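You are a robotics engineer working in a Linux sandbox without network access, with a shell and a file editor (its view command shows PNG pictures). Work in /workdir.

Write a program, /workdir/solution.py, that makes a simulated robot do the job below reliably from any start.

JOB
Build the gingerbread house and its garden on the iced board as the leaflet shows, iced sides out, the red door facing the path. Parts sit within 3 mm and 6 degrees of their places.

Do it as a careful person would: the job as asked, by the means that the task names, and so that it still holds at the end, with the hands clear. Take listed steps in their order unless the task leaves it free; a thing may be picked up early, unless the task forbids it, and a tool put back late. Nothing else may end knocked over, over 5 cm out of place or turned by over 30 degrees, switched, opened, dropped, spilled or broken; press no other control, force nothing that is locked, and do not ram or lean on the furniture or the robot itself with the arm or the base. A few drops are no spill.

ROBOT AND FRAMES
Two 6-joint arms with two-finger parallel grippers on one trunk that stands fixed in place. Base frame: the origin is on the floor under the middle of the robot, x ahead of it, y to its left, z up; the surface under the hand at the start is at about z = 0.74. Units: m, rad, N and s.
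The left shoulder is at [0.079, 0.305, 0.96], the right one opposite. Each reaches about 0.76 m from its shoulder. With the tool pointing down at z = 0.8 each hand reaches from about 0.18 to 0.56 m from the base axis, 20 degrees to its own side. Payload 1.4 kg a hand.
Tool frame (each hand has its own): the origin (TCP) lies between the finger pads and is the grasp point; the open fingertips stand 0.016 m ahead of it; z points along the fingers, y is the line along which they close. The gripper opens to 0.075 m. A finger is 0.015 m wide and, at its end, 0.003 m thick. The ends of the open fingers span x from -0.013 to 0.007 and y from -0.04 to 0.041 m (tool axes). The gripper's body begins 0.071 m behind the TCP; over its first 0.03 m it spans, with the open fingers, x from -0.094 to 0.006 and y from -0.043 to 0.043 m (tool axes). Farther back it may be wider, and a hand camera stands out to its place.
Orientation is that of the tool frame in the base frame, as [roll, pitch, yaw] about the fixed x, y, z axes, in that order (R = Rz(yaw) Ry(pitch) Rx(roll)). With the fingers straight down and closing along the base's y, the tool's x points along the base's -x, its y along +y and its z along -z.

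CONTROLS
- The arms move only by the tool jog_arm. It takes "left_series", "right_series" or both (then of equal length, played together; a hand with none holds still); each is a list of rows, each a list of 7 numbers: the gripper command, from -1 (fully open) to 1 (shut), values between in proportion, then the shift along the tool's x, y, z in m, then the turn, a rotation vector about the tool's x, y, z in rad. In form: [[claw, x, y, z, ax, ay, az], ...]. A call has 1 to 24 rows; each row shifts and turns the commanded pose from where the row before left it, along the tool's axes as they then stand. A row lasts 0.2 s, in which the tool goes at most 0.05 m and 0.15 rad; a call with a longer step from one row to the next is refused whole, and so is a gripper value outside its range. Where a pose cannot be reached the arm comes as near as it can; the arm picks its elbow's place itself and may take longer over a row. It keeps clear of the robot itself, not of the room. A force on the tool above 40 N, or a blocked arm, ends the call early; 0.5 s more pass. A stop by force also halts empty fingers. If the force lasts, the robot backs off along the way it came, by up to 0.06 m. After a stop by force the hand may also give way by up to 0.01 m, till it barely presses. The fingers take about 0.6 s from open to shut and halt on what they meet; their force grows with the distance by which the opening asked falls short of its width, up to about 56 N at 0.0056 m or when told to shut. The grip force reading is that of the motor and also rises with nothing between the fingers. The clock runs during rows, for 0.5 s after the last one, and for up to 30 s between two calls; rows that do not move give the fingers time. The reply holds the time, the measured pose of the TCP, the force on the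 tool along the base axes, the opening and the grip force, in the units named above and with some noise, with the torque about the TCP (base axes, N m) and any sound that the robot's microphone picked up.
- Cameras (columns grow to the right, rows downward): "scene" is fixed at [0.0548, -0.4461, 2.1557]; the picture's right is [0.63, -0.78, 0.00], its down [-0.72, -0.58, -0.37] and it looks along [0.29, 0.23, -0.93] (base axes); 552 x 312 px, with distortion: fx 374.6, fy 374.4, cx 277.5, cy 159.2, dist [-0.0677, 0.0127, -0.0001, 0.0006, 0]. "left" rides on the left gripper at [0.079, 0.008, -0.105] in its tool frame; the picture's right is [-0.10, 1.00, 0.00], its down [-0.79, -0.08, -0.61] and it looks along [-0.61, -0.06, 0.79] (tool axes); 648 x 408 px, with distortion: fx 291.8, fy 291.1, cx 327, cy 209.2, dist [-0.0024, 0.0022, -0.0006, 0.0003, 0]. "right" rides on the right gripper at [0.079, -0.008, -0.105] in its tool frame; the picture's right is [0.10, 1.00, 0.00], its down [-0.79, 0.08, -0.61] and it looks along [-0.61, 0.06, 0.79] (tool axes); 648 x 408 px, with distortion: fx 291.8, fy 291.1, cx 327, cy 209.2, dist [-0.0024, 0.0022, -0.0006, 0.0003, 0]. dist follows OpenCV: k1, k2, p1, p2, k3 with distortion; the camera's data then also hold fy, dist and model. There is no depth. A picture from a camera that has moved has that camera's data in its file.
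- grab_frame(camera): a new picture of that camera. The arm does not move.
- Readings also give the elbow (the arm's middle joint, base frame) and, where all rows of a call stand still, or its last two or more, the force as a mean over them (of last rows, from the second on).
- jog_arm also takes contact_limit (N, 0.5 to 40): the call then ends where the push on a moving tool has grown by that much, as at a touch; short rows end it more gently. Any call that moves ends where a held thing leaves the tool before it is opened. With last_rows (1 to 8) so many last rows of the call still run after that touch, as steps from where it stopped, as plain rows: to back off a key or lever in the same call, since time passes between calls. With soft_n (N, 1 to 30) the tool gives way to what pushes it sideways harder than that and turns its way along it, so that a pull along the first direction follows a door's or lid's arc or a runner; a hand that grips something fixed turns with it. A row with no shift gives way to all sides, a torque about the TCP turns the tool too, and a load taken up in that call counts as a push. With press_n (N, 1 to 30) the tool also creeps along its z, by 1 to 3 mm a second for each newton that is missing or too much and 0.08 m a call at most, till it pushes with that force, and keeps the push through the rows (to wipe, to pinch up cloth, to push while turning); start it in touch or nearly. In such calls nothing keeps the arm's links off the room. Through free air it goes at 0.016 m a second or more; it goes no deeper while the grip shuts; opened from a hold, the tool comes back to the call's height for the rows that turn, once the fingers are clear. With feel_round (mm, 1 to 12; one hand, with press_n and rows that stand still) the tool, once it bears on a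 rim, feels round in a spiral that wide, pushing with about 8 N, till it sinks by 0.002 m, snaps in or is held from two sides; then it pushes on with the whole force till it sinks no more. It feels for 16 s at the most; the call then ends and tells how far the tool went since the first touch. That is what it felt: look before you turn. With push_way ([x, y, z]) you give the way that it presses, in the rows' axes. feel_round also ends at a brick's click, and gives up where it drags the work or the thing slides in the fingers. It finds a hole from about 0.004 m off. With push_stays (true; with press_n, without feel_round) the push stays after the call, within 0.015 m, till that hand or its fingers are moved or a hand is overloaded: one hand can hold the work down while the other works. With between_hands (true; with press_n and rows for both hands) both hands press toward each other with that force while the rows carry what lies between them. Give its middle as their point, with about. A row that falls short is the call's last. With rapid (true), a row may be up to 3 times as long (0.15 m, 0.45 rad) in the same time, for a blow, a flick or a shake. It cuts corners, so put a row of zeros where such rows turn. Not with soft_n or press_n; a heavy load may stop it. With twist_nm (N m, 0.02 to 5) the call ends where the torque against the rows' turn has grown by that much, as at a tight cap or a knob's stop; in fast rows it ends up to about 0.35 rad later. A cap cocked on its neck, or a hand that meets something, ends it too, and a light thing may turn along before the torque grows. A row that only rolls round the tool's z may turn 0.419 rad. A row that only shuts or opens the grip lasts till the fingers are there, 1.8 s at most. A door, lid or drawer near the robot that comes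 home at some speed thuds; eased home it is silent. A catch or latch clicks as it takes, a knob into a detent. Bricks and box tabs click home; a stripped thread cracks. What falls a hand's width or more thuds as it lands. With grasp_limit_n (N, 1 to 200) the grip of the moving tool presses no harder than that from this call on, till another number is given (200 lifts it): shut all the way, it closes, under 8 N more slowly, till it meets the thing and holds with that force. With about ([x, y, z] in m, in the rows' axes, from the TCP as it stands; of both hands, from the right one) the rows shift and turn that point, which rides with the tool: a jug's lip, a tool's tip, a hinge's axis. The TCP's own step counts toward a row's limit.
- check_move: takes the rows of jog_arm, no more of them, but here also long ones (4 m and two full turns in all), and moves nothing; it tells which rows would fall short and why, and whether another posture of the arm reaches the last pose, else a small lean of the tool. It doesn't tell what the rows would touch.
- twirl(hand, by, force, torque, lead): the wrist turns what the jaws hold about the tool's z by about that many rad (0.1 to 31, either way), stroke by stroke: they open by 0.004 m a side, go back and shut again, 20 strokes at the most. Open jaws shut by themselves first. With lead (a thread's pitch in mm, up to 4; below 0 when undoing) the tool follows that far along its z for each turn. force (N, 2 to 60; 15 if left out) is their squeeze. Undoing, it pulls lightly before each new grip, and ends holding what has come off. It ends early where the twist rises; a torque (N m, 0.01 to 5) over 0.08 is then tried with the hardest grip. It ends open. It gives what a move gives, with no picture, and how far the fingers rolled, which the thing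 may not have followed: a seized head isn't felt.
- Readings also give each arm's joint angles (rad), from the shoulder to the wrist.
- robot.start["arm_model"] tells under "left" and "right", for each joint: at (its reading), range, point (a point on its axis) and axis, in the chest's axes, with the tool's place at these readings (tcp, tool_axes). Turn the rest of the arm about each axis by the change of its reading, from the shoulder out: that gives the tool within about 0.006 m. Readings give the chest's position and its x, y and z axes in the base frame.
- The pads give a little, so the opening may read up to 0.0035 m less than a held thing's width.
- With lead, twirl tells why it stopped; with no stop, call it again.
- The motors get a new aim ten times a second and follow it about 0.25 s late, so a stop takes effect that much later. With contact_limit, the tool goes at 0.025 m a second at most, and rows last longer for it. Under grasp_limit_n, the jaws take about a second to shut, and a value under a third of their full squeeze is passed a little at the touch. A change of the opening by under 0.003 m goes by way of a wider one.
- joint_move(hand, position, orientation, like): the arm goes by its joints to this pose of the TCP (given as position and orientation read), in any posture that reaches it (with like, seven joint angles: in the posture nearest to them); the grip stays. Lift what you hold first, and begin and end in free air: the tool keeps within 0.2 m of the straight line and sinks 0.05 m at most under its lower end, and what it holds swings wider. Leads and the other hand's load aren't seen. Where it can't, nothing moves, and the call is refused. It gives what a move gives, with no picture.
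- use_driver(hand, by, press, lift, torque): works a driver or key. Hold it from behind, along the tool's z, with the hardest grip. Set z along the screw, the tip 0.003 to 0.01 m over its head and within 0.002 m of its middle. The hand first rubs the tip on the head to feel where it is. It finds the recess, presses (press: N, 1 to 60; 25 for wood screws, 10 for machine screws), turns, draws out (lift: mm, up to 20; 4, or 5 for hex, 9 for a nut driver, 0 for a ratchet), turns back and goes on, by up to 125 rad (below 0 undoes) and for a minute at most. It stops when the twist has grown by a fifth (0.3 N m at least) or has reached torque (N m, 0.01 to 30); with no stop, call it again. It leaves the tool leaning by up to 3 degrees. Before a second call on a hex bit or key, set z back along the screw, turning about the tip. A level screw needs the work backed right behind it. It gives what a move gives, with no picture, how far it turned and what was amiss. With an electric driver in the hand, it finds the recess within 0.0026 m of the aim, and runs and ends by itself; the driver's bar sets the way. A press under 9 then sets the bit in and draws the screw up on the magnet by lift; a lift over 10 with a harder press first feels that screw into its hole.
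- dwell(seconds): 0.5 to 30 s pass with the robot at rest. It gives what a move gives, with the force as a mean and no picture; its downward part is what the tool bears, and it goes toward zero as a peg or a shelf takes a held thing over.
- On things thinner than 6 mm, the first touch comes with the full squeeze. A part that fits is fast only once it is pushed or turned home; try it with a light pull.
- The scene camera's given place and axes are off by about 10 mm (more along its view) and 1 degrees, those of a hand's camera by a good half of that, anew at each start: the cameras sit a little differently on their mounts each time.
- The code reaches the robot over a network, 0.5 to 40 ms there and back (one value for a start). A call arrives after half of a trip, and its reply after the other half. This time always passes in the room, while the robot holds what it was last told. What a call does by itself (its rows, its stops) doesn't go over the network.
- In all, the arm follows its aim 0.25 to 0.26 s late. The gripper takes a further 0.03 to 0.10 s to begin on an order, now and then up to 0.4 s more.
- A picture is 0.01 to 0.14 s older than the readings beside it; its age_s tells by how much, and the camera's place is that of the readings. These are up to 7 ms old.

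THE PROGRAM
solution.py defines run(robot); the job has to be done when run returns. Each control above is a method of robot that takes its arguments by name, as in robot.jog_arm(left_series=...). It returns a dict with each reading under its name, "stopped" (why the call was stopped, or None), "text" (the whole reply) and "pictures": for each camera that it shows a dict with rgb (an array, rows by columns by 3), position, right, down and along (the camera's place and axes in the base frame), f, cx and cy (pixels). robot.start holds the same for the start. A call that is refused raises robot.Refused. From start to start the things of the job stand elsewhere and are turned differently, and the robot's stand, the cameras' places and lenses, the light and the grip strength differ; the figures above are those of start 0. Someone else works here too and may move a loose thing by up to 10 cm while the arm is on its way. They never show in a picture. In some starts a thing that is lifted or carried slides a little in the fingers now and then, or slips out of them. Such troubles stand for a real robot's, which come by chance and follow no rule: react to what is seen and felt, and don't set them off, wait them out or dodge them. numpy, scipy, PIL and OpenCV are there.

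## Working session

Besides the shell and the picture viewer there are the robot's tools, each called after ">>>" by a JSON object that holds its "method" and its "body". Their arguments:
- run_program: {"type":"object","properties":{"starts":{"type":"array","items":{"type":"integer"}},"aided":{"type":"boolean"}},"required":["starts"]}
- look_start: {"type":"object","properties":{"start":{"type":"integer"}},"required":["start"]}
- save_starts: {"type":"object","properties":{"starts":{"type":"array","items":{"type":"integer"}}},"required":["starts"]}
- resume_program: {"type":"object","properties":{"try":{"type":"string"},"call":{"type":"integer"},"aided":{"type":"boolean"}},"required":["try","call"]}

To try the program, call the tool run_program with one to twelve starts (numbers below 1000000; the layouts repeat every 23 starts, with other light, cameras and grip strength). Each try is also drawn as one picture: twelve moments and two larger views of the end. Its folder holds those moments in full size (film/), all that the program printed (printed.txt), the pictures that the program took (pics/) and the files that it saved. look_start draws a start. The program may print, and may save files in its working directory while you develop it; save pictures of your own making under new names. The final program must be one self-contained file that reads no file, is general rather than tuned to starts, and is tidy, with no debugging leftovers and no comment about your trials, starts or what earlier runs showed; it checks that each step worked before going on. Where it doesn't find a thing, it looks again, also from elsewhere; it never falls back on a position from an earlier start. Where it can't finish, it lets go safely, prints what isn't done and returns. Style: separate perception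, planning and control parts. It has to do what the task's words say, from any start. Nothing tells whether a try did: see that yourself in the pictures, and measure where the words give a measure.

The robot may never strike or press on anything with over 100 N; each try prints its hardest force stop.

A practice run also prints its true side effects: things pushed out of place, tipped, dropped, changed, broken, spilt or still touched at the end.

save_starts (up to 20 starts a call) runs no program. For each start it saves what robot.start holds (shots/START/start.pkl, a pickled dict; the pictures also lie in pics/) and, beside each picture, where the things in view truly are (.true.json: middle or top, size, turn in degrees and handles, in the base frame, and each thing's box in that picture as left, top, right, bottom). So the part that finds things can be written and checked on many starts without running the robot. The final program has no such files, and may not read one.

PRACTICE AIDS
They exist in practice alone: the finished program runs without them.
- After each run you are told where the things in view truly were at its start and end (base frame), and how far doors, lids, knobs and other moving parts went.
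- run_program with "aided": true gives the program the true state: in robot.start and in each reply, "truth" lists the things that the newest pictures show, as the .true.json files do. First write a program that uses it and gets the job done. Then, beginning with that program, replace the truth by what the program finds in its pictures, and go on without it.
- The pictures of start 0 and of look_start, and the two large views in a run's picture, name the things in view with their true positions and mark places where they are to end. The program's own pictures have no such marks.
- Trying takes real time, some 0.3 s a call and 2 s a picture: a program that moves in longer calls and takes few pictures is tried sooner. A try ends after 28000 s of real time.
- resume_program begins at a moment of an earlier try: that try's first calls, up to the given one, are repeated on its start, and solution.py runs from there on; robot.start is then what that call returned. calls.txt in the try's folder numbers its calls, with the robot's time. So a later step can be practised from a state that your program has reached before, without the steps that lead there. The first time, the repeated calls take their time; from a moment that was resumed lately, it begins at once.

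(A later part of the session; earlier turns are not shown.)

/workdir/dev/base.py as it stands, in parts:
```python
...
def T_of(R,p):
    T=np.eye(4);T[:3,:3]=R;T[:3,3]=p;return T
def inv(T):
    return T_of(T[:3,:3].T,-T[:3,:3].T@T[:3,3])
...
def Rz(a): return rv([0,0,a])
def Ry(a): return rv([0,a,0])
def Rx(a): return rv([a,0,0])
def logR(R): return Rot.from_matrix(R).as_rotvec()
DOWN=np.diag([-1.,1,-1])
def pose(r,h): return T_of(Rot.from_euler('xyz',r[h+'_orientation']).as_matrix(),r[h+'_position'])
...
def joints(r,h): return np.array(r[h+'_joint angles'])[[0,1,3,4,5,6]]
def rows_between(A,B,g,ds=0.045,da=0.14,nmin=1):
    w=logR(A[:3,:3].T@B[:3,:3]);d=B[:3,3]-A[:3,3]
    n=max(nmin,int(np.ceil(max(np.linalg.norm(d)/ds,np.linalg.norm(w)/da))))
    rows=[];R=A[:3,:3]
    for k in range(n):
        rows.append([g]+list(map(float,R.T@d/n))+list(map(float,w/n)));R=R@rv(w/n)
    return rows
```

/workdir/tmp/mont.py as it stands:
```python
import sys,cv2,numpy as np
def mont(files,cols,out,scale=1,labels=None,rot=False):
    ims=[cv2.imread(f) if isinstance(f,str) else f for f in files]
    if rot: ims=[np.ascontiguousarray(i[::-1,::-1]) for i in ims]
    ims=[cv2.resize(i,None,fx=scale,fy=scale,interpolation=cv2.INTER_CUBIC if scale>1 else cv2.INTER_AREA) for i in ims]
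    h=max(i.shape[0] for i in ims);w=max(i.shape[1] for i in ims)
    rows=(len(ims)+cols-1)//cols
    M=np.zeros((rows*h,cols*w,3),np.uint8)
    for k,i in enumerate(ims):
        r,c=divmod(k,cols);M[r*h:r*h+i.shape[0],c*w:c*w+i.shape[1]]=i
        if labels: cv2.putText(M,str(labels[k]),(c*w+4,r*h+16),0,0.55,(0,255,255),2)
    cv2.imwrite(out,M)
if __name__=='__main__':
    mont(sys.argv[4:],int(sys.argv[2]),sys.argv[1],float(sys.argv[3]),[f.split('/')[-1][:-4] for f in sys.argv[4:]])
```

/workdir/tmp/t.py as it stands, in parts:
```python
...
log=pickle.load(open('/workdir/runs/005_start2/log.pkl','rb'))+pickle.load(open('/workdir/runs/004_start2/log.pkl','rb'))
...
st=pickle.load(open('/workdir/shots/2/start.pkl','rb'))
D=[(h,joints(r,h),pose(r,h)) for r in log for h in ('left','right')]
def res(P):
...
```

```bash
cd /workdir; python3 - <<'E'
s=open('tmp/t.py').read()
s=s.replace("D=[(h,joints","print(log[0]['taken'],log[0]['text'])\nlog=[pickle.load(open(f'/workdir/shots/{i}/start.pkl','rb')) for i in range(23)]\nD=[(h,joints")
open('tmp/t.py','w').write(s)
E
python3 tmp/t.py
```

```text
dict_keys(['stopped', 'text', 'taken', 'pictures'])
 taken
[0.0002  0.0002  0.00023 0.00009 0.00011 0.0001 ] [ 0.00002 -0.00004  0.00004  0.00001 -0.00001 -0.00001]
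[0.05745 0.30002 0.01946 0.96583 0.26431 0.24537 0.06019 0.0792  0.16736 0.04137] [0.00019 0.0002  0.00023 0.00009 0.00011 0.0001 ]
left [[-0.09766 -0.78685 -0.60937  0.07919]
 [ 0.99522 -0.07718 -0.05984  0.00779]
 [ 0.00005 -0.6123   0.79063 -0.10575]
 [ 0.       0.       0.       1.     ]] [0.00102 0.00115 0.00117 0.     ]
right [[ 0.09755 -0.78691 -0.60931  0.07917]
 [ 0.99523  0.07713  0.05973 -0.00768]
 [-0.00001 -0.61223  0.79068 -0.10518]
 [ 0.       0.       0.       1.     ]] [0.00093 0.00104 0.00114 0.     ]
0 left [ 0.07924  0.00755 -0.10581] [-0.60957 -0.05888  0.79055] [-0.09735  0.99525 -0.00094] 291.8 291.1 327.0 209.2
0 right [ 0.07972 -0.00687 -0.10541] [-0.60927  0.05933  0.79074] [0.09723 0.99526 0.00025] 291.8 291.1 327.0 209.2
1 left [ 0.07944  0.00772 -0.10613] [-0.6076  -0.06     0.79197] [-0.09928  0.99506 -0.00079] 291.8 291.1 327.0 209.2
1 right [ 0.08033 -0.0082  -0.10533] [-0.6082   0.05991  0.79152] [ 0.09663  0.99532 -0.00108] 291.8 291.1 327.0 209.2
2 left [ 0.07897  0.00751 -0.10561] [-0.61046 -0.0603   0.78975] [-0.0968   0.9953   0.00117] 291.8 291.1 327.0 209.2
2 right [ 0.07858 -0.00683 -0.1051 ] [-0.6103   0.0597   0.78991] [0.09814 0.99517 0.00061] 291.8 291.1 327.0 209.2
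3 left [ 0.07924  0.00767 -0.10574] [-0.60805 -0.06     0.79163] [-0.09737  0.99525  0.00064] 291.8 291.1 327.0 209.2
3 right [ 0.07916 -0.00882 -0.10508] [-0.60847  0.05931  0.79136] [0.09871 0.99512 0.00131] 291.8 291.1 327.0 209.2
4 left [ 0.07932  0.0078  -0.10567] [-0.60988 -0.05918  0.79028] [-0.09774  0.99521 -0.0009 ] 291.8 291.1 327.0 209.2
4 right [ 0.07837 -0.00713 -0.10547] [-0.60986  0.05963  0.79027] [ 0.09654  0.99533 -0.0006 ] 291.8 291.1 327.0 209.2
5 left [ 0.07923  0.00771 -0.10543] [-0.61082 -0.05757  0.78968] [-0.09503  0.99547 -0.00094] 291.8 291.1 327.0 209.2
5 right [ 0.07952 -0.00747 -0.10471] [-0.6099   0.06214  0.79004] [ 0.09974  0.99501 -0.00127] 291.8 291.1 327.0 209.2
```

```bash
cd /workdir; cat >> dev/base.py <<'E'
SIDE={'left':1,'right':-1}
QLO=np.array([-2.58,-1.535,0.035,-1.535,0.035,-2.059]);QHI=np.array([3.019,2.059,3.054,1.535,3.106,2.059])
def fk(q,h,links=False):
    s=SIDE[h]
    R=Rz(-s*q[0]);p0=np.array([.06,s*.3,.96])+R@[.02,0,0]
    R=R@Ry(q[1]);p1=p0+R@[0,0,.264]
    R=R@Ry(q[2]-np.pi/2);p2=p1+R@[.245,0,.06]
    R=R@Ry(q[3]);p3=p2+R@[.074,0,0]
    R=R@Rz(s*(q[4]-np.pi/2))@Rx(-s*q[5]);p=p3+R@[.1663,0,-.044]
    T=T_of(R@Ry(np.pi/2),p)
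    return (T,[p0,p1,p2,p3]) if links else T
def ik(T,h):
    "returns q, margin (rad) ; margin<0 unreachable"
    s=SIDE[h];x,z=T[:3,0],T[:3,2]
    W=T[:3,3]-.1663*z-.044*x-[.06,s*.3,.96]
    a=np.arctan2(W[1],W[0]);Ra=Rz(a)
    W=Ra.T@W;z=Ra.T@z;x=Ra.T@x
    pitch=np.arctan2(-z[2],z[0])
    px,pz=W[0]-.02-.074*np.cos(pitch),W[2]+.074*np.sin(pitch)
    L1,L2=.264,np.hypot(.245,.06);b=np.arctan2(.06,.245)
    d=np.hypot(px,pz);c=(d*d-L1*L1-L2*L2)/(2*L1*L2)
    e=np.arccos(np.clip(c,-1,1))
    q2=np.arctan2(px,pz)-np.arctan2(L2*np.sin(e),L1+L2*np.cos(e))
    q3=e+b
    q4=pitch-(q2+q3-np.pi/2)
    yaw=np.arcsin(np.clip(z[1],-1,1))
    v=(Ry(pitch)@Rz(yaw)).T@(-x)
    roll=np.arctan2(-v[1],v[2])
    q=np.array([-s*a,q2,q3,q4,np.pi/2+s*yaw,-s*roll])
    m=min((q-QLO).min(),(QHI-q).min(),(e-0.25) if c<1 else -0.25-(c-1)*5)
    return q,m
E
cat > dev/ex3.py <<'E'
np.set_printoptions(precision=4,suppress=True,linewidth=170)
def look(tgt,az,el,dist,off=15):
    az,el=np.radians(az),np.radians(el)
    d=np.array([np.cos(az)*np.cos(el),np.sin(az)*np.cos(el),-np.sin(el)])
    c=np.array(tgt)-d*dist
    pitch=np.pi/2-el+np.radians(off-37.7)
    R=Rz(az)@Ry(-pitch)@DOWN
    return T_of(R,c-R@np.array([0.079,0,-0.105]))
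class Bot:
    def __init__(s,robot):
        s.robot=robot;s.r=robot.start;s.cmd={h:pose(s.r,h) for h in SIDE};s.g={h:-1 for h in SIDE};s.log=[];s.pics=[]
    def send(s,h,poses,still=0,**kw):
        rows=[];A=s.cmd[h]
        for G in poses: rows+=rows_between(A,G,s.g[h]);A=G
        rows+=[[s.g[h],0,0,0,0,0,0]]*still
        while rows:
            s.r=s.robot.jog_arm(**{h+'_series':rows[:24]},**kw);rows=rows[24:]
            if s.r['stopped']: print('STOP',s.r['text']);break
        s.cmd[h]=A;s.log.append((h,A,s.r))
        P=pose(s.r,h);e=inv(A)@P
        if np.linalg.norm(e[:3,3])>0.02 or np.linalg.norm(logR(e[:3,:3]))>0.07: print('OFF',e,s.r['text'])
        return s.r
    def travel(s,h,G,zmin=0.0,still=1):
        q0=ik(s.cmd[h],h)[0];q1,m=ik(G,h);assert m>0,(G,q1,m)
        n=int(np.ceil(max(np.abs(q1-q0).max()/0.08,1)))
        P=[fk(q0+(q1-q0)*k/n,h) for k in range(1,n+1)]
        return s.send(h,P,still)
    def snap(s,h,tag=''):
        p=s.robot.grab_frame(camera=h)['pictures'][h];s.pics.append(dict(h=h,pic=p,r=s.r,tag=tag));return p
    def save(s): pickle.dump((s.log,s.pics),open('log.pkl','wb'))
def plan():
    L=[]
    b=[0.505,-0.1,0.766]
    for az,el,dist in ((0,55,0.26),(20,60,0.24),(45,60,0.24),(80,62,0.24),(-30,55,0.24)): L.append(('right',look(b,az,el,dist,8)))
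    for p in ((0.45,-0.05),(0.45,-0.15),(0.51,-0.1),(0.56,-0.1)):
        for az,el in ((0,55),(60,48)): L.append(('right',look([*p,0.766],az,el,0.17)))
    L.append(('right',look([0.45,-0.25,0.8],0,50,0.25)))
    gr=np.array([0.478,-0.435]);a=np.radians(-8);ex=np.array([np.cos(a),np.sin(a)]);ey=np.array([-ex[1],ex[0]])
    for dx,dy in ((-0.05,0.05),(0,0.05),(0,-0.04),(-0.05,-0.04)):
        p=gr+ex*dx+ey*dy
        for az,el,dist in ((-8,25,0.19),(-8,55,0.19),(-45,48,0.19)): L.append(('right',look([*p,0.79],az,el,dist)))
    for az,el,dist in ((-8,66,0.23),(-50,60,0.22),(-95,55,0.22),(30,60,0.22),(70,55,0.22)):
        L.append(('right',look([*gr,0.77],az,el,dist)))
    for h,G in L: print(G[:3,3],ik(G,h)[1])
    return [(h,G) for h,G in L if ik(G,h)[1]>0.02]
def run(robot):
    B=Bot(robot)
    for h,G in plan():
        B.travel(h,G);B.snap(h)
    B.travel('right',T_of(Ry(-0.2)@DOWN,[0.3,-0.35,0.9]))
    B.travel('left',T_of(Ry(-0.2)@DOWN,[0.27,0.25,0.9]))
    for g in (-1,-0.3,0.4,0.8,1):
        for h in SIDE:
            B.g[h]=g;B.send(h,[],5);B.snap(h,'fingers');print(g,B.r[h+'_grip_width'],B.r[h+'_finger_force'])
    B.g['left']=0.4;B.g['right']=-1
    B.travel('left',T_of(DOWN,[0.3,0.06,0.92]))
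    B.travel('right',look([0.3,0.06,0.97],90,10,0.3,10));B.snap('right','grip')
    B.travel('left',T_of(Rz(-np.pi/2)@DOWN,[0.3,0.06,0.92]));B.snap('right','grip')
    B.travel('left',T_of(Rz(-np.pi/4)@DOWN,[0.3,0.06,0.92]));B.snap('right','grip')
    B.travel('left',T_of(DOWN,[0.3,0.3,0.95]))
    rng=np.random.default_rng(0)
    G0=T_of(Rz(0.3)@Ry(-0.6)@DOWN,[0.52,-0.12,0.86])
    B.travel('right',G0);q0=ik(G0,'right')[0];dq=np.zeros(6);v=np.zeros(6)
    for k in range(100):
        flip=rng.random(6)<0.12
        v=np.where(flip|(v==0),rng.choice([-1,1],6)*rng.uniform(0.001,0.008,6),v)
        v=np.where(np.abs(dq+v)>0.04,-v,v);dq+=v
        B.send('right',[fk(q0+dq,'right')])
    B.send('right',[],5);B.send('right',[],5)
    B.save()
E
cat dev/base.py dev/ex3.py > solution.py; python3 -c "
from solution import *
rng=np.random.default_rng(0)
for h in SIDE:
  for k in range(3):
    q=np.array([0,.3,1.5,.5,1.5,0])+rng.uniform(-.7,.7,6);print(ik(fk(q,h),h)[0]-q)
print(len(plan()));G=look([0.3,0.06,0.97],90,10,0.3,10);print(G,ik(G,'right'))" | awk '{printf "%s | ", $0}'
```

```text
[-0. -0.  0. -0.  0.  0.] | [ 0. -0. -0.  0. -0. -0.] | [ 0. -0.  0. -0.  0. -0.] | [ 0. -0.  0. -0.  0. -0.] | [ 0.  0.  0. -0. -0.  0.] | [ 0. -0.  0. -0.  0.  0.] | [ 0.4442 -0.1     0.8817] 0.3929271708851245 | [ 0.467  -0.1138  0.8693] 0.2065321669733553 | [ 0.4764 -0.1286  0.8693] 0.20703622074918804 | [ 0.4986 -0.1363  0.8706] 0.14833278912368897 | [ 0.4623 -0.0754  0.8653] 0.34459490388262526 | [ 0.452  -0.05    0.8195] 0.6783370248246847 | [ 0.4478 -0.0539  0.8193] 0.90125590142429 | [ 0.452  -0.15    0.8195] 0.8320522090966798 | [ 0.4478 -0.1539  0.8193] 0.9583519511161056 | [ 0.512  -0.1     0.8195] 0.5231971728597309 | [ 0.5078 -0.1039  0.8193] 0.7723988845971759 | [ 0.562  -0.1     0.8195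] -0.5195298985443528 | [ 0.5578 -0.1039  0.8193] 0.31370375559166064 | [ 0.396  -0.25    0.9148] 0.753853419205776 | [ 0.3928 -0.3725  0.8458] 0.5229324476780648 | [ 0.4261 -0.3772  0.8599] 0.8042817464481555 | [ 0.4228 -0.3659  0.8582] 0.9209520752064912 | [ 0.4423 -0.3795  0.8458] 0.7222259971349447 | [ 0.4756 -0.3842  0.8599] 0.7023363139928407 | [ 0.4723 -0.3729  0.8582] 0.8372055797691325 | [ 0.4298 -0.4686  0.8458] 0.8159841214373924 | [ 0.4631 -0.4733  0.8599] 0.6564535937803471 | [ 0.4598 -0.462   0.8582] 0.8561123596848934 | [ 0.3802 -0.4617  0.8458] 0.626836640585839 | [ 0.4136 -0.4663  0.8599] 0.764871825514978 | [ 0.4103 -0.455   0.8582] 0.947633041485439 | [ 0.4659 -0.4333  0.8769] 0.3101795165868175 | [ 0.4662 -0.421   0.8664] 0.5243099970195637 | [ 0.4803 -0.4085  0.8645] 0.4629719659890028 | [ 0.4622 -0.4441  0.8664] 0.49913214621780955 | [ 0.4689 -0.46    0.8645] 0.40279617184557304 | 30 | [[-0.     -1.      0.      0.3   ] |  [-0.6115  0.      0.7912 -0.1041] |  [-0.7912  0.     -0.6115  1.0204] |  [ 0.      0.      0.      1.    ]] (array([ 0.3634, -0.1765,  1.9707,  0.9163,  0.7384, -1.0144]), np.float64(0.6186647965645358)) | 
```

>>> {"method": "run_program", "body": {"starts": [2]}}

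```text
start 2: the program ran to its end; ended at 216 s after 195 calls; force stops 0; side effects: none; picture: runs/006_start2/film.png
truly, at the start (base frame, m): gingerbread door gable middle [0.514, 0.335, 0.806], turned -79.0 degrees; gingerbread window gable middle [0.542, 0.195, 0.806], turned -79.0 degrees; gingerbread side wall middle [0.408, 0.313, 0.775], turned -79.0 degrees; gingerbread side wall middle [0.436, 0.174, 0.775], turned -79.0 degrees; gingerbread roof panel middle [0.461, 0.324, 0.79], turned -79.0 degrees; gingerbread roof panel middle [0.489, 0.185, 0.79], turned -79.0 degrees; peppermint stick middle [0.53, -0.442, 0.771], turned -8.0 degrees; tall gingerbread tree middle [0.49, -0.358, 0.791], turned -98.0 degrees; small gingerbread tree middle [0.481, -0.432, 0.781], turned -98.0 degrees; gingerbread fence middle [0.437, -0.349, 0.769], turned -98.0 degrees; gingerbread fence middle [0.427, -0.427, 0.769], turned -98.0 degrees; candy cane middle [0.418, -0.491, 0.784], turned -98.0 degrees; candy cane middle [0.47, -0.508, 0.784], turned -98.0 degrees; wall panel rack middle [0.475, 0.254, 0.749], turned -79.0 degrees; garden piece rack middle [0.478, -0.435, 0.755], turned -98.0 degrees
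truly, at the end (base frame, m): gingerbread door gable middle [0.514, 0.335, 0.806], turned -79.0 degrees; gingerbread window gable middle [0.542, 0.195, 0.806], turned -79.0 degrees; gingerbread side wall middle [0.408, 0.313, 0.775], turned -79.0 degrees; gingerbread side wall middle [0.436, 0.174, 0.775], turned -79.0 degrees; gingerbread roof panel middle [0.461, 0.324, 0.79], turned -79.0 degrees; gingerbread roof panel middle [0.489, 0.185, 0.79], turned -79.0 degrees; peppermint stick middle [0.53, -0.442, 0.771], turned -8.0 degrees; tall gingerbread tree middle [0.49, -0.36, 0.791], turned -98.0 degrees; small gingerbread tree middle [0.481, -0.432, 0.781], turned -98.0 degrees; gingerbread fence middle [0.437, -0.349, 0.769], turned -98.0 degrees; gingerbread fence middle [0.427, -0.427, 0.769], turned -98.0 degrees; candy cane middle [0.418, -0.491, 0.784], turned -98.0 degrees; candy cane middle [0.47, -0.508, 0.784], turned -98.0 degrees; iced house board middle [0.505, -0.1, 0.753], turned -90.0 degrees; wall panel rack middle [0.475, 0.254, 0.749], turned -79.0 degrees; gingerbread leaflet middle [0.784, -0.348, 0.873], turned -93.0 degrees
[ 0.4442 -0.1     0.8817] 0.3929271708851245
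[ 0.467  -0.1138  0.8693] 0.2065321669733553
[ 0.4764 -0.1286  0.8693] 0.20703622074918804
[ 0.4986 -0.1363  0.8706] 0.14833278912368897
[ 0.4623 -0.0754  0.8653] 0.34459490388262526
[ 0.452  -0.05    0.8195] 0.6783370248246847
[ 0.4478 -0.0539  0.8193] 0.90125590142429
[ 0.452  -0.15    0.8195] 0.8320522090966798
[ 0.4478 -0.1539  0.8193] 0.9583519511161056
[ 0.512  -0.1     0.8195] 0.5231971728597309
[ 0.5078 -0.1039  0.8193] 0.7723988845971759
[ 0.562  -0.1     0.8195] -0.5195298985443528
[ 0.5578 -0.1039  0.8193] 0.31370375559166064
[ 0.396  -0.25    0.9148] 0.753853419205776
[ 0.3928 -0.3725  0.8458] 0.5229324476780648
[ 0.4261 -0.3772  0.8599] 0.8042817464481555
[ 0.4228 -0.3659  0.8582] 0.9209520752064912
[ 0.4423 -0.3795  0.8458] 0.7222259971349447
[ 0.4756 -0.3842  0.8599] 0.7023363139928407
[ 0.4723 -0.3729  0.8582] 0.8372055797691325
[ 0.4298 -0.4686  0.8458] 0.8159841214373924
[ 0.4631 -0.4733  0.8599] 0.6564535937803471
[ 0.4598 -0.462   0.8582] 0.8561123596848934
[ 0.3802 -0.4617  0.8458] 0.626836640585839
[ 0.4136 -0.4663  0.8599] 0.764871825514978
[ 0.4103 -0.455   0.8582] 0.947633041485439
[ 0.4659 -0.4333  0.8769] 0.3101795165868175
[ 0.4662 -0.421   0.8664] 0.5243099970195637
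[ 0.4803 -0.4085  0.8645] 0.4629719659890028
[ 0.4622 -0.4441  0.8664] 0.49913214621780955
[ 0.4689 -0.46    0.8645] 0.40279617184557304
-1 0.0753 0.0
-1 0.0748 0.0
-0.3 0.049 0.1
-0.3 0.0491 0.2
0.4 0.0228 0.1
0.4 0.023 0.1
0.8 0.0082 0.0
0.8 0.008 0.2
1 0.0001 43.8
1 0.0001 44.2
```

```bash
cd /workdir; python3 -c "
import sys,glob,pickle; sys.path.insert(0,'tmp')
from mont import *
log,pics=pickle.load(open('runs/006_start2/log.pkl','rb'))
I=[p['pic']['rgb'][:,:,::-1] for p in pics]
k=[0,2,3,5,9,10,15,16,19,20,22,25]
mont([I[i] for i in k],3,'tmp/a.png',1,k,True)
k=[30,31,36,37,38,39,40,41,42]
mont([I[i] for i in k],3,'tmp/b.png',1,k,True)
"
```

```text
(no output)
```

View /workdir/tmp/a.png

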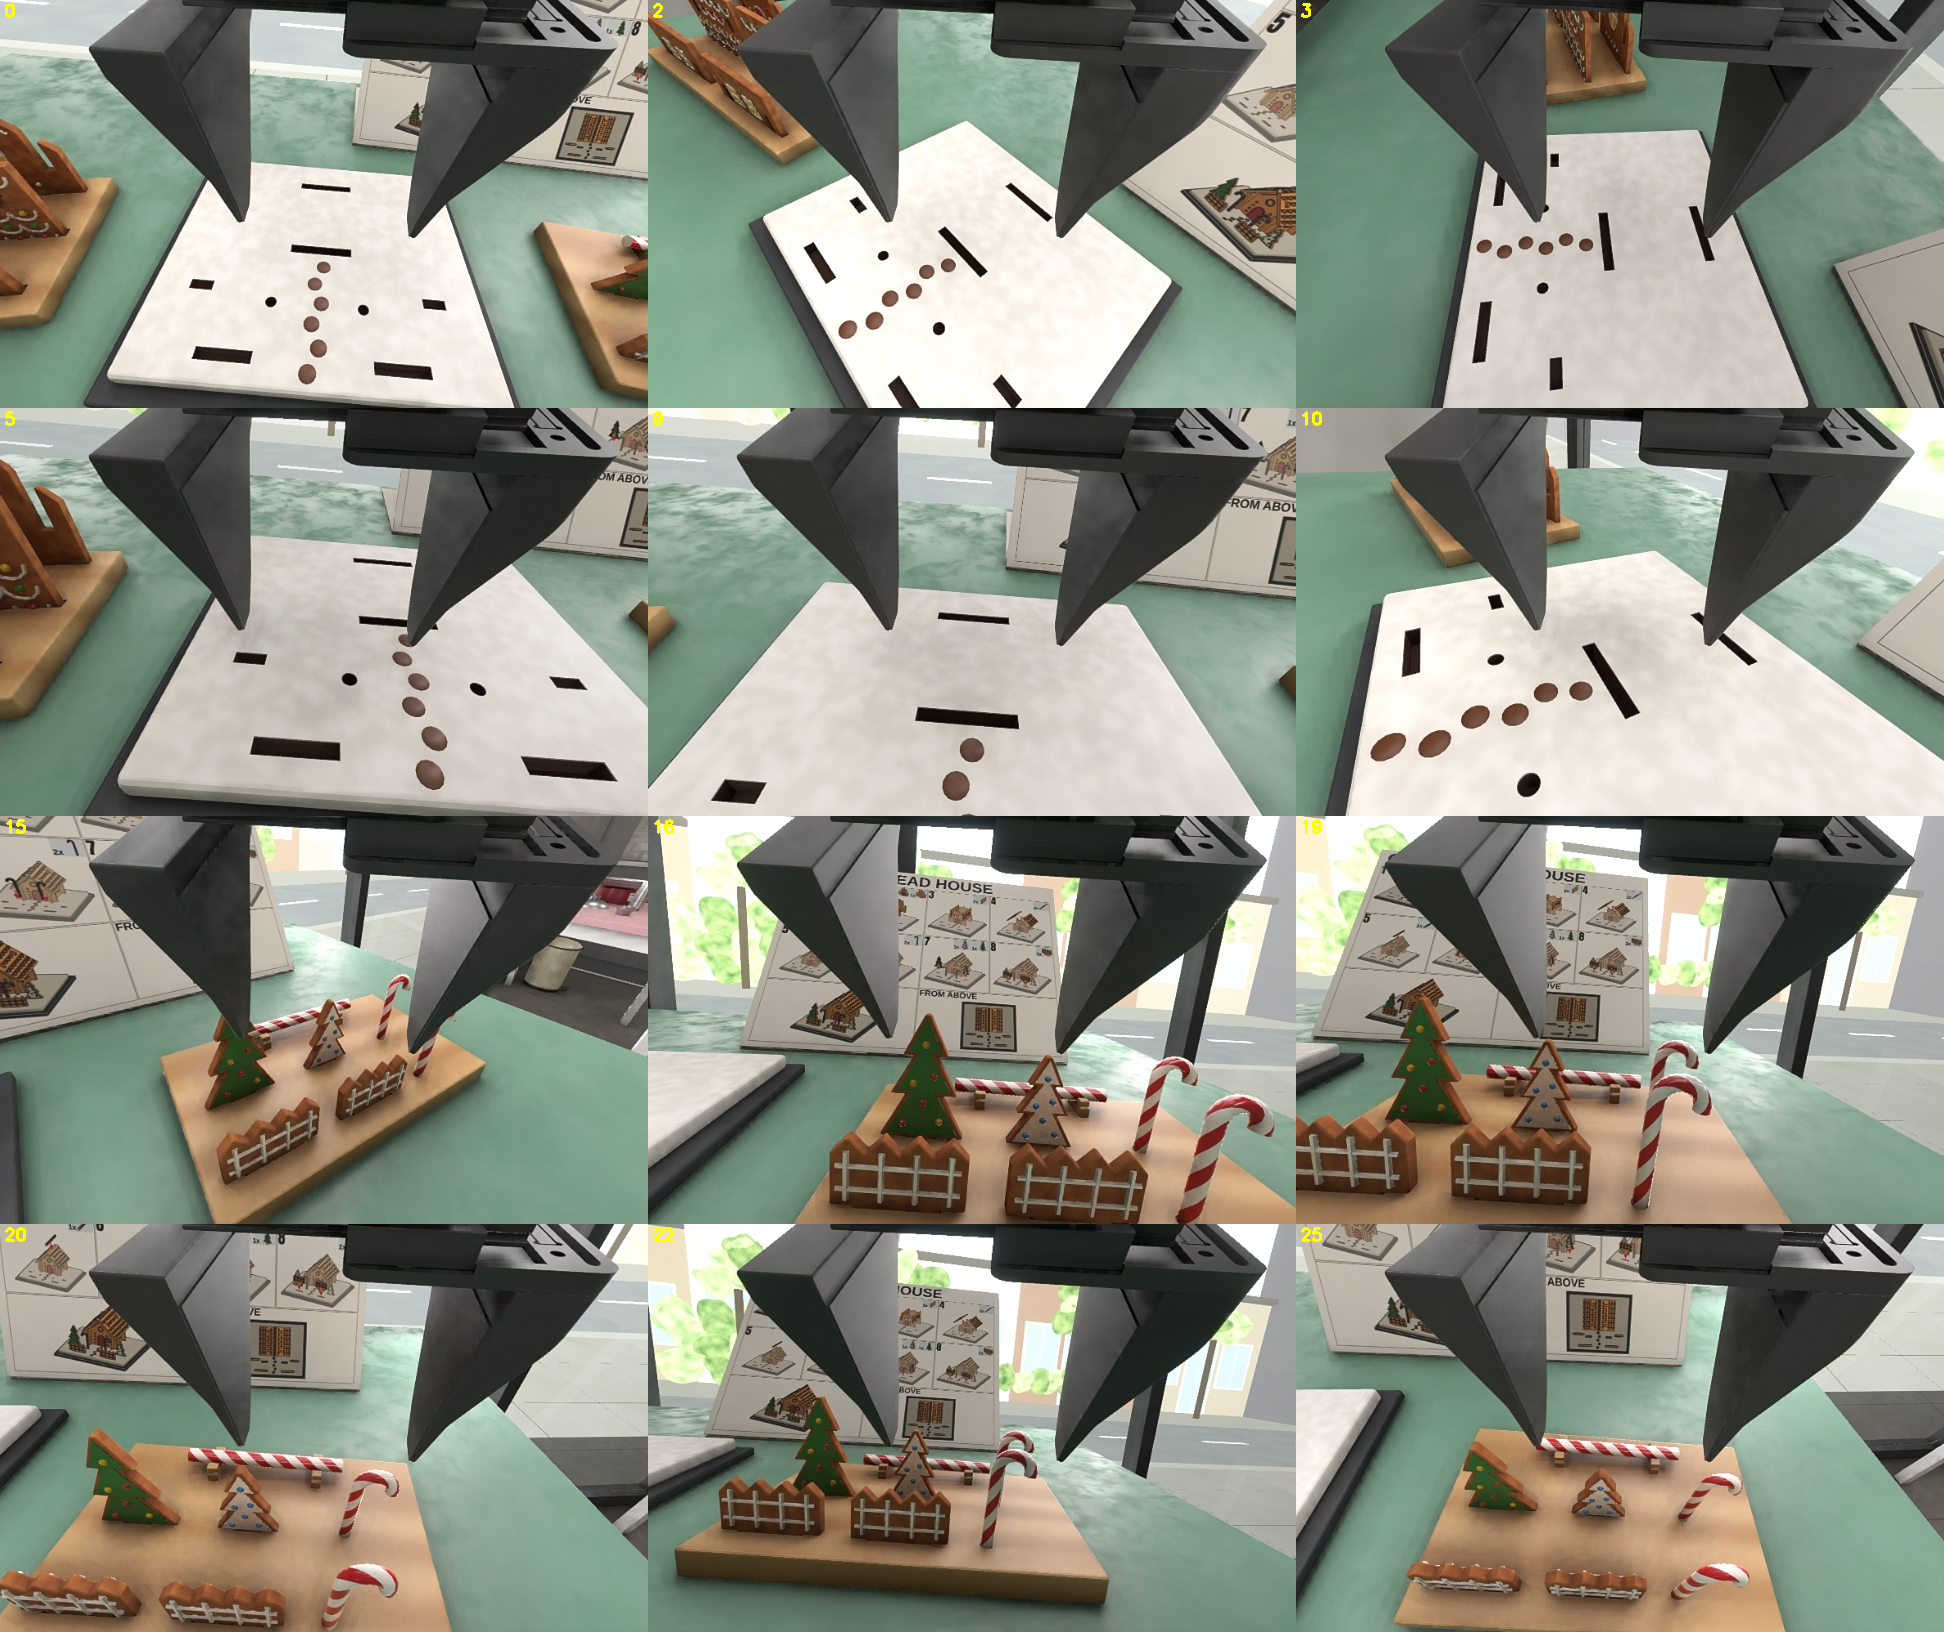

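View /workdir/tmp/b.png

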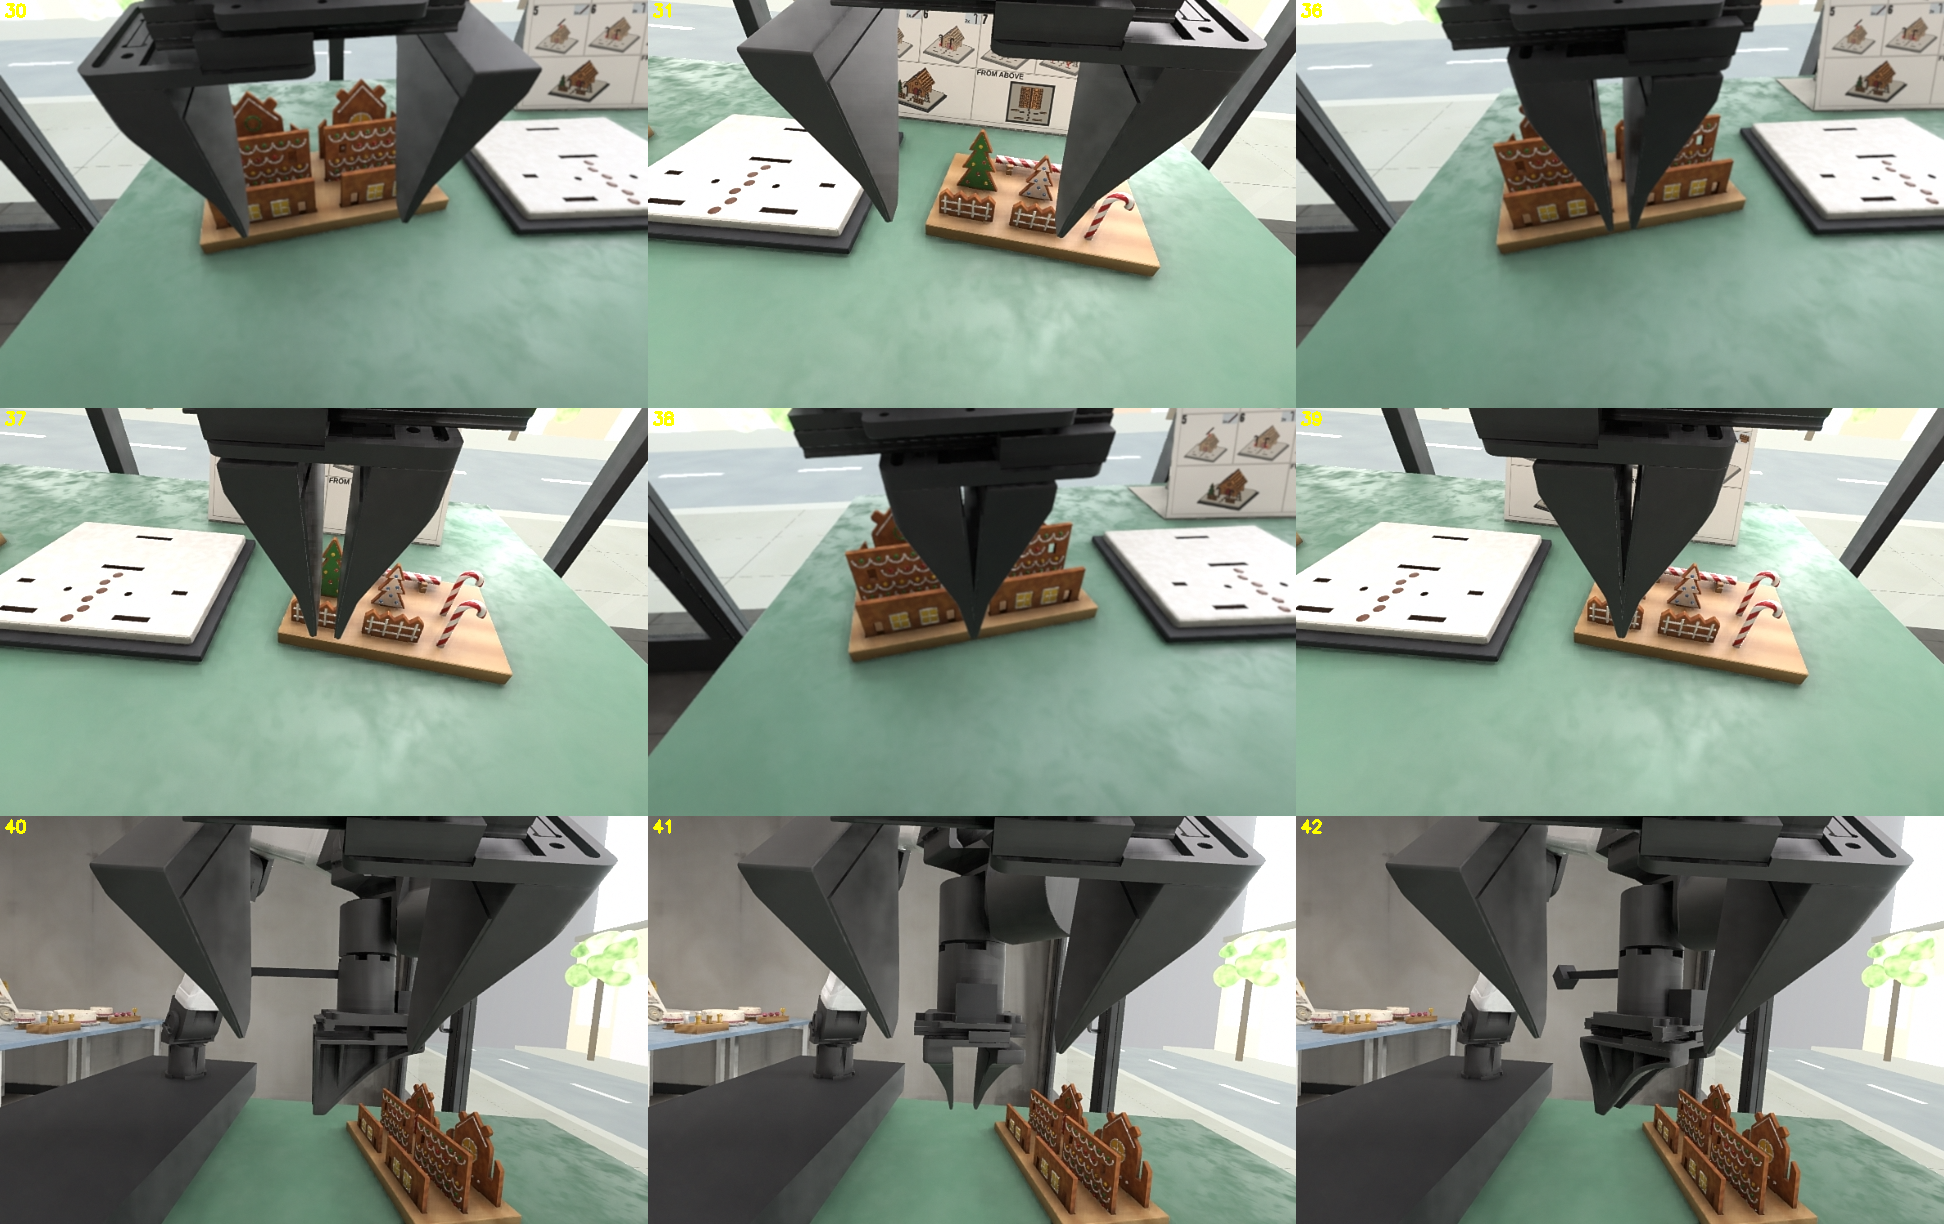

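```bash
cd /workdir; python3 -c "import matplotlib; print(matplotlib.__version__)"; cat > tmp/t.py <<'E'
import sys;sys.path.insert(0,'/workdir/dev')
from base import *
import matplotlib; matplotlib.use('Agg'); import matplotlib.pyplot as plt
np.set_printoptions(precision=4,suppress=True,linewidth=150)
log,pics=pickle.load(open('runs/006_start2/log.pkl','rb'))
L=log[-103:]
C=np.array([ik(A,h)[0] for h,A,r in L]);M=np.array([joints(r,h) for h,A,r in L]);M2=np.array([ik(pose(r,h),h)[0] for h,A,r in L])
f,ax=plt.subplots(6,2,figsize=(16,13))
for j in range(6):
    ax[j,0].plot(C[:,j],'.-');ax[j,0].plot(M[:,j],'.-');ax[j,0].plot(M2[:,j],'k.',ms=2);ax[j,1].plot(C[:,j]-M2[:,j],'.-');ax[j,1].grid()
plt.tight_layout();plt.savefig('tmp/a.png',dpi=90)
E
python3 tmp/t.py
```

```text
Traceback (most recent call last):
  File "<string>", line 1, in <module>
    import matplotlib; print(matplotlib.__version__)
    ^^^^^^^^^^^^^^^^^
ModuleNotFoundError: No module named 'matplotlib'
Traceback (most recent call last):
  File "/workdir/tmp/t.py", line 3, in <module>
    import matplotlib; matplotlib.use('Agg'); import matplotlib.pyplot as plt
    ^^^^^^^^^^^^^^^^^
ModuleNotFoundError: No module named 'matplotlib'
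```

View /workdir/tmp/a.png

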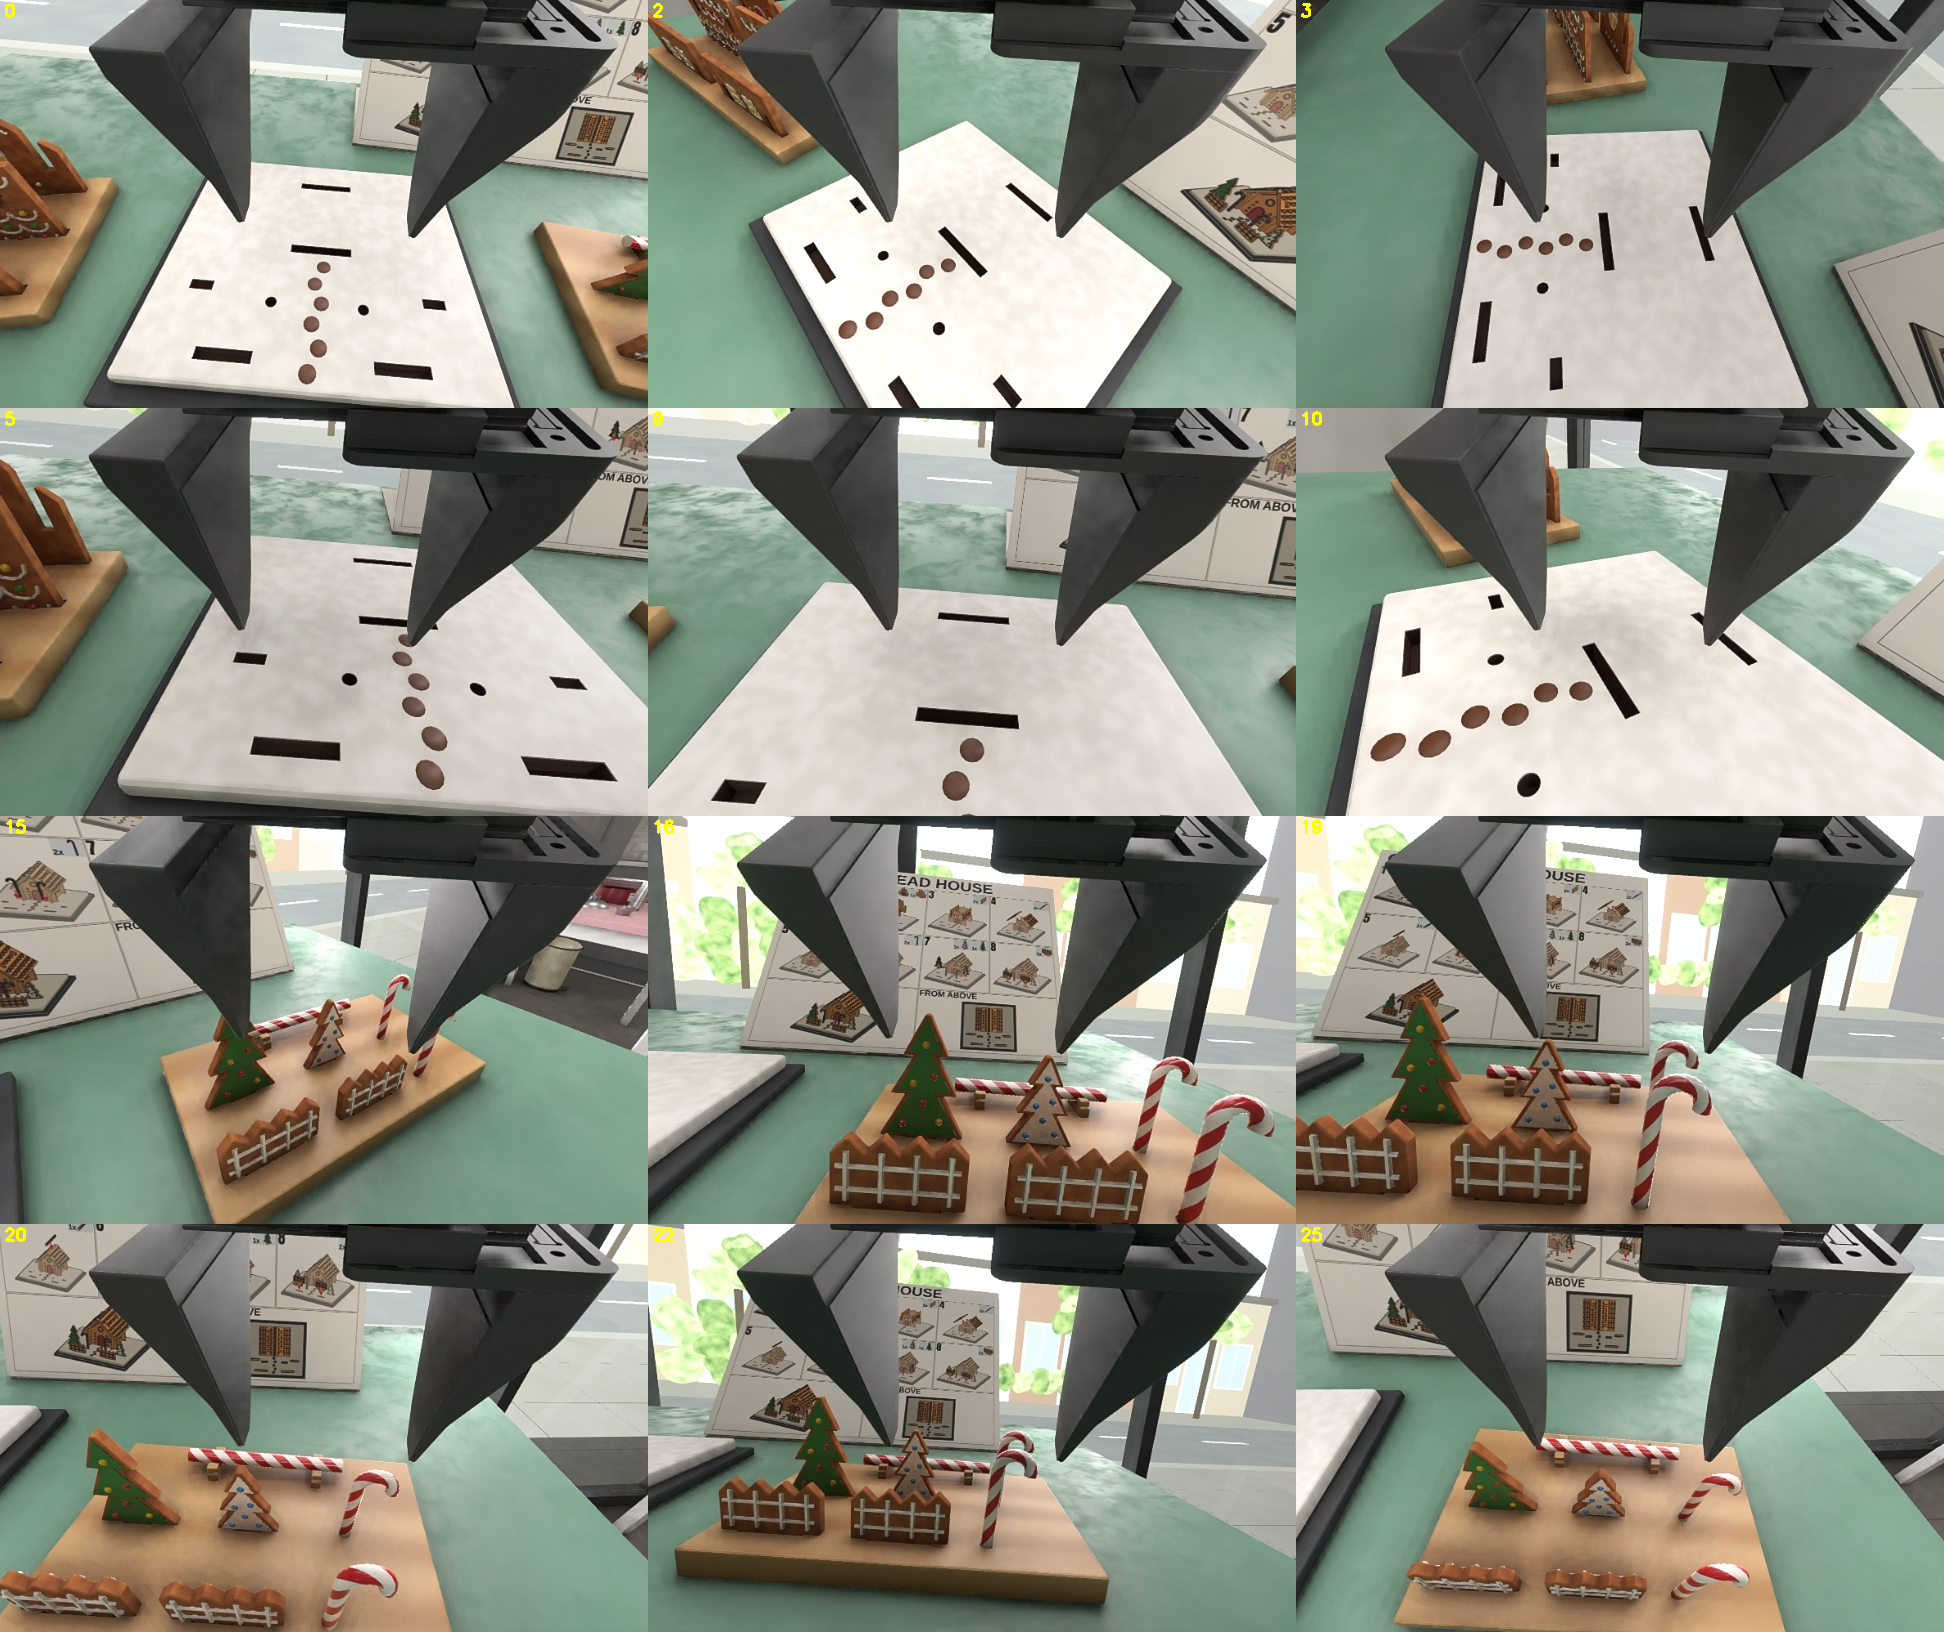

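```bash
cd /workdir; which gcc g++ cc; pip list 2>/dev/null | head -30; cat > dev/plot.py <<'E'
import numpy as np,cv2
COL=[(200,80,0),(0,120,255),(0,150,0),(0,0,200),(150,0,150),(0,0,0)]
def panel(series,w=700,h=170,title='',lines=True):
    I=np.full((h,w,3),255,np.uint8)
    S=[(np.arange(len(s)),np.asarray(s)) if not isinstance(s,tuple) else (np.asarray(s[0]),np.asarray(s[1])) for s in series]
    x0=min(s[0].min() for s in S);x1=max(s[0].max() for s in S);y0=min(s[1].min() for s in S);y1=max(s[1].max() for s in S)
    f=lambda x,y:(int(55+(x-x0)/(x1-x0+1e-12)*(w-65)),int(h-14-(y-y0)/(y1-y0+1e-12)*(h-24)))
    for y in np.linspace(y0,y1,5):
        cv2.line(I,f(x0,y),f(x1,y),(225,225,225));cv2.putText(I,'%.3g'%y,(0,f(x0,y)[1]+4),0,0.38,(0,0,0))
    for x in np.linspace(x0,x1,5): cv2.putText(I,'%.3g'%x,(f(x,y0)[0]-15,h-2),0,0.38,(0,0,0))
    for k,(X,Y) in enumerate(S):
        P=[f(x,y) for x,y in zip(X,Y)]
        if lines: cv2.polylines(I,[np.array(P)],False,COL[k%6],1,cv2.LINE_AA)
        for p in P: cv2.circle(I,p,2,COL[k%6],-1)
    cv2.putText(I,title,(60,12),0,0.45,(0,0,0))
    return I
def grid(P,cols,out):
    while len(P)%cols: P.append(P[0]*0+255)
    cv2.imwrite(out,np.vstack([np.hstack(P[i:i+cols]) for i in range(0,len(P),cols)]))
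E
cat > tmp/t.py <<'E'
import sys;sys.path.insert(0,'/workdir/dev')
from base import *
from plot import *
log,pics=pickle.load(open('runs/006_start2/log.pkl','rb'))
L=log[-103:]
C=np.array([ik(A,h)[0] for h,A,r in L])*1e3;M=np.array([joints(r,h) for h,A,r in L])*1e3;M2=np.array([ik(pose(r,h),h)[0] for h,A,r in L])*1e3
P=[]
for j in range(6): P+=[panel([C[:,j]-C[0,j],M2[:,j]-C[0,j]]),panel([C[:,j]-M2[:,j],C[:,j]-M[:,j]])]
grid(P,2,'tmp/c.png')
E
python3 tmp/t.py
```

```text
which: no gcc in (/usr/local/sbin:/usr/local/bin:/usr/sbin:/usr/bin:/sbin:/bin)
which: no g++ in (/usr/local/sbin:/usr/local/bin:/usr/sbin:/usr/bin:/sbin:/bin)
which: no cc in (/usr/local/sbin:/usr/local/bin:/usr/sbin:/usr/bin:/sbin:/bin)
```

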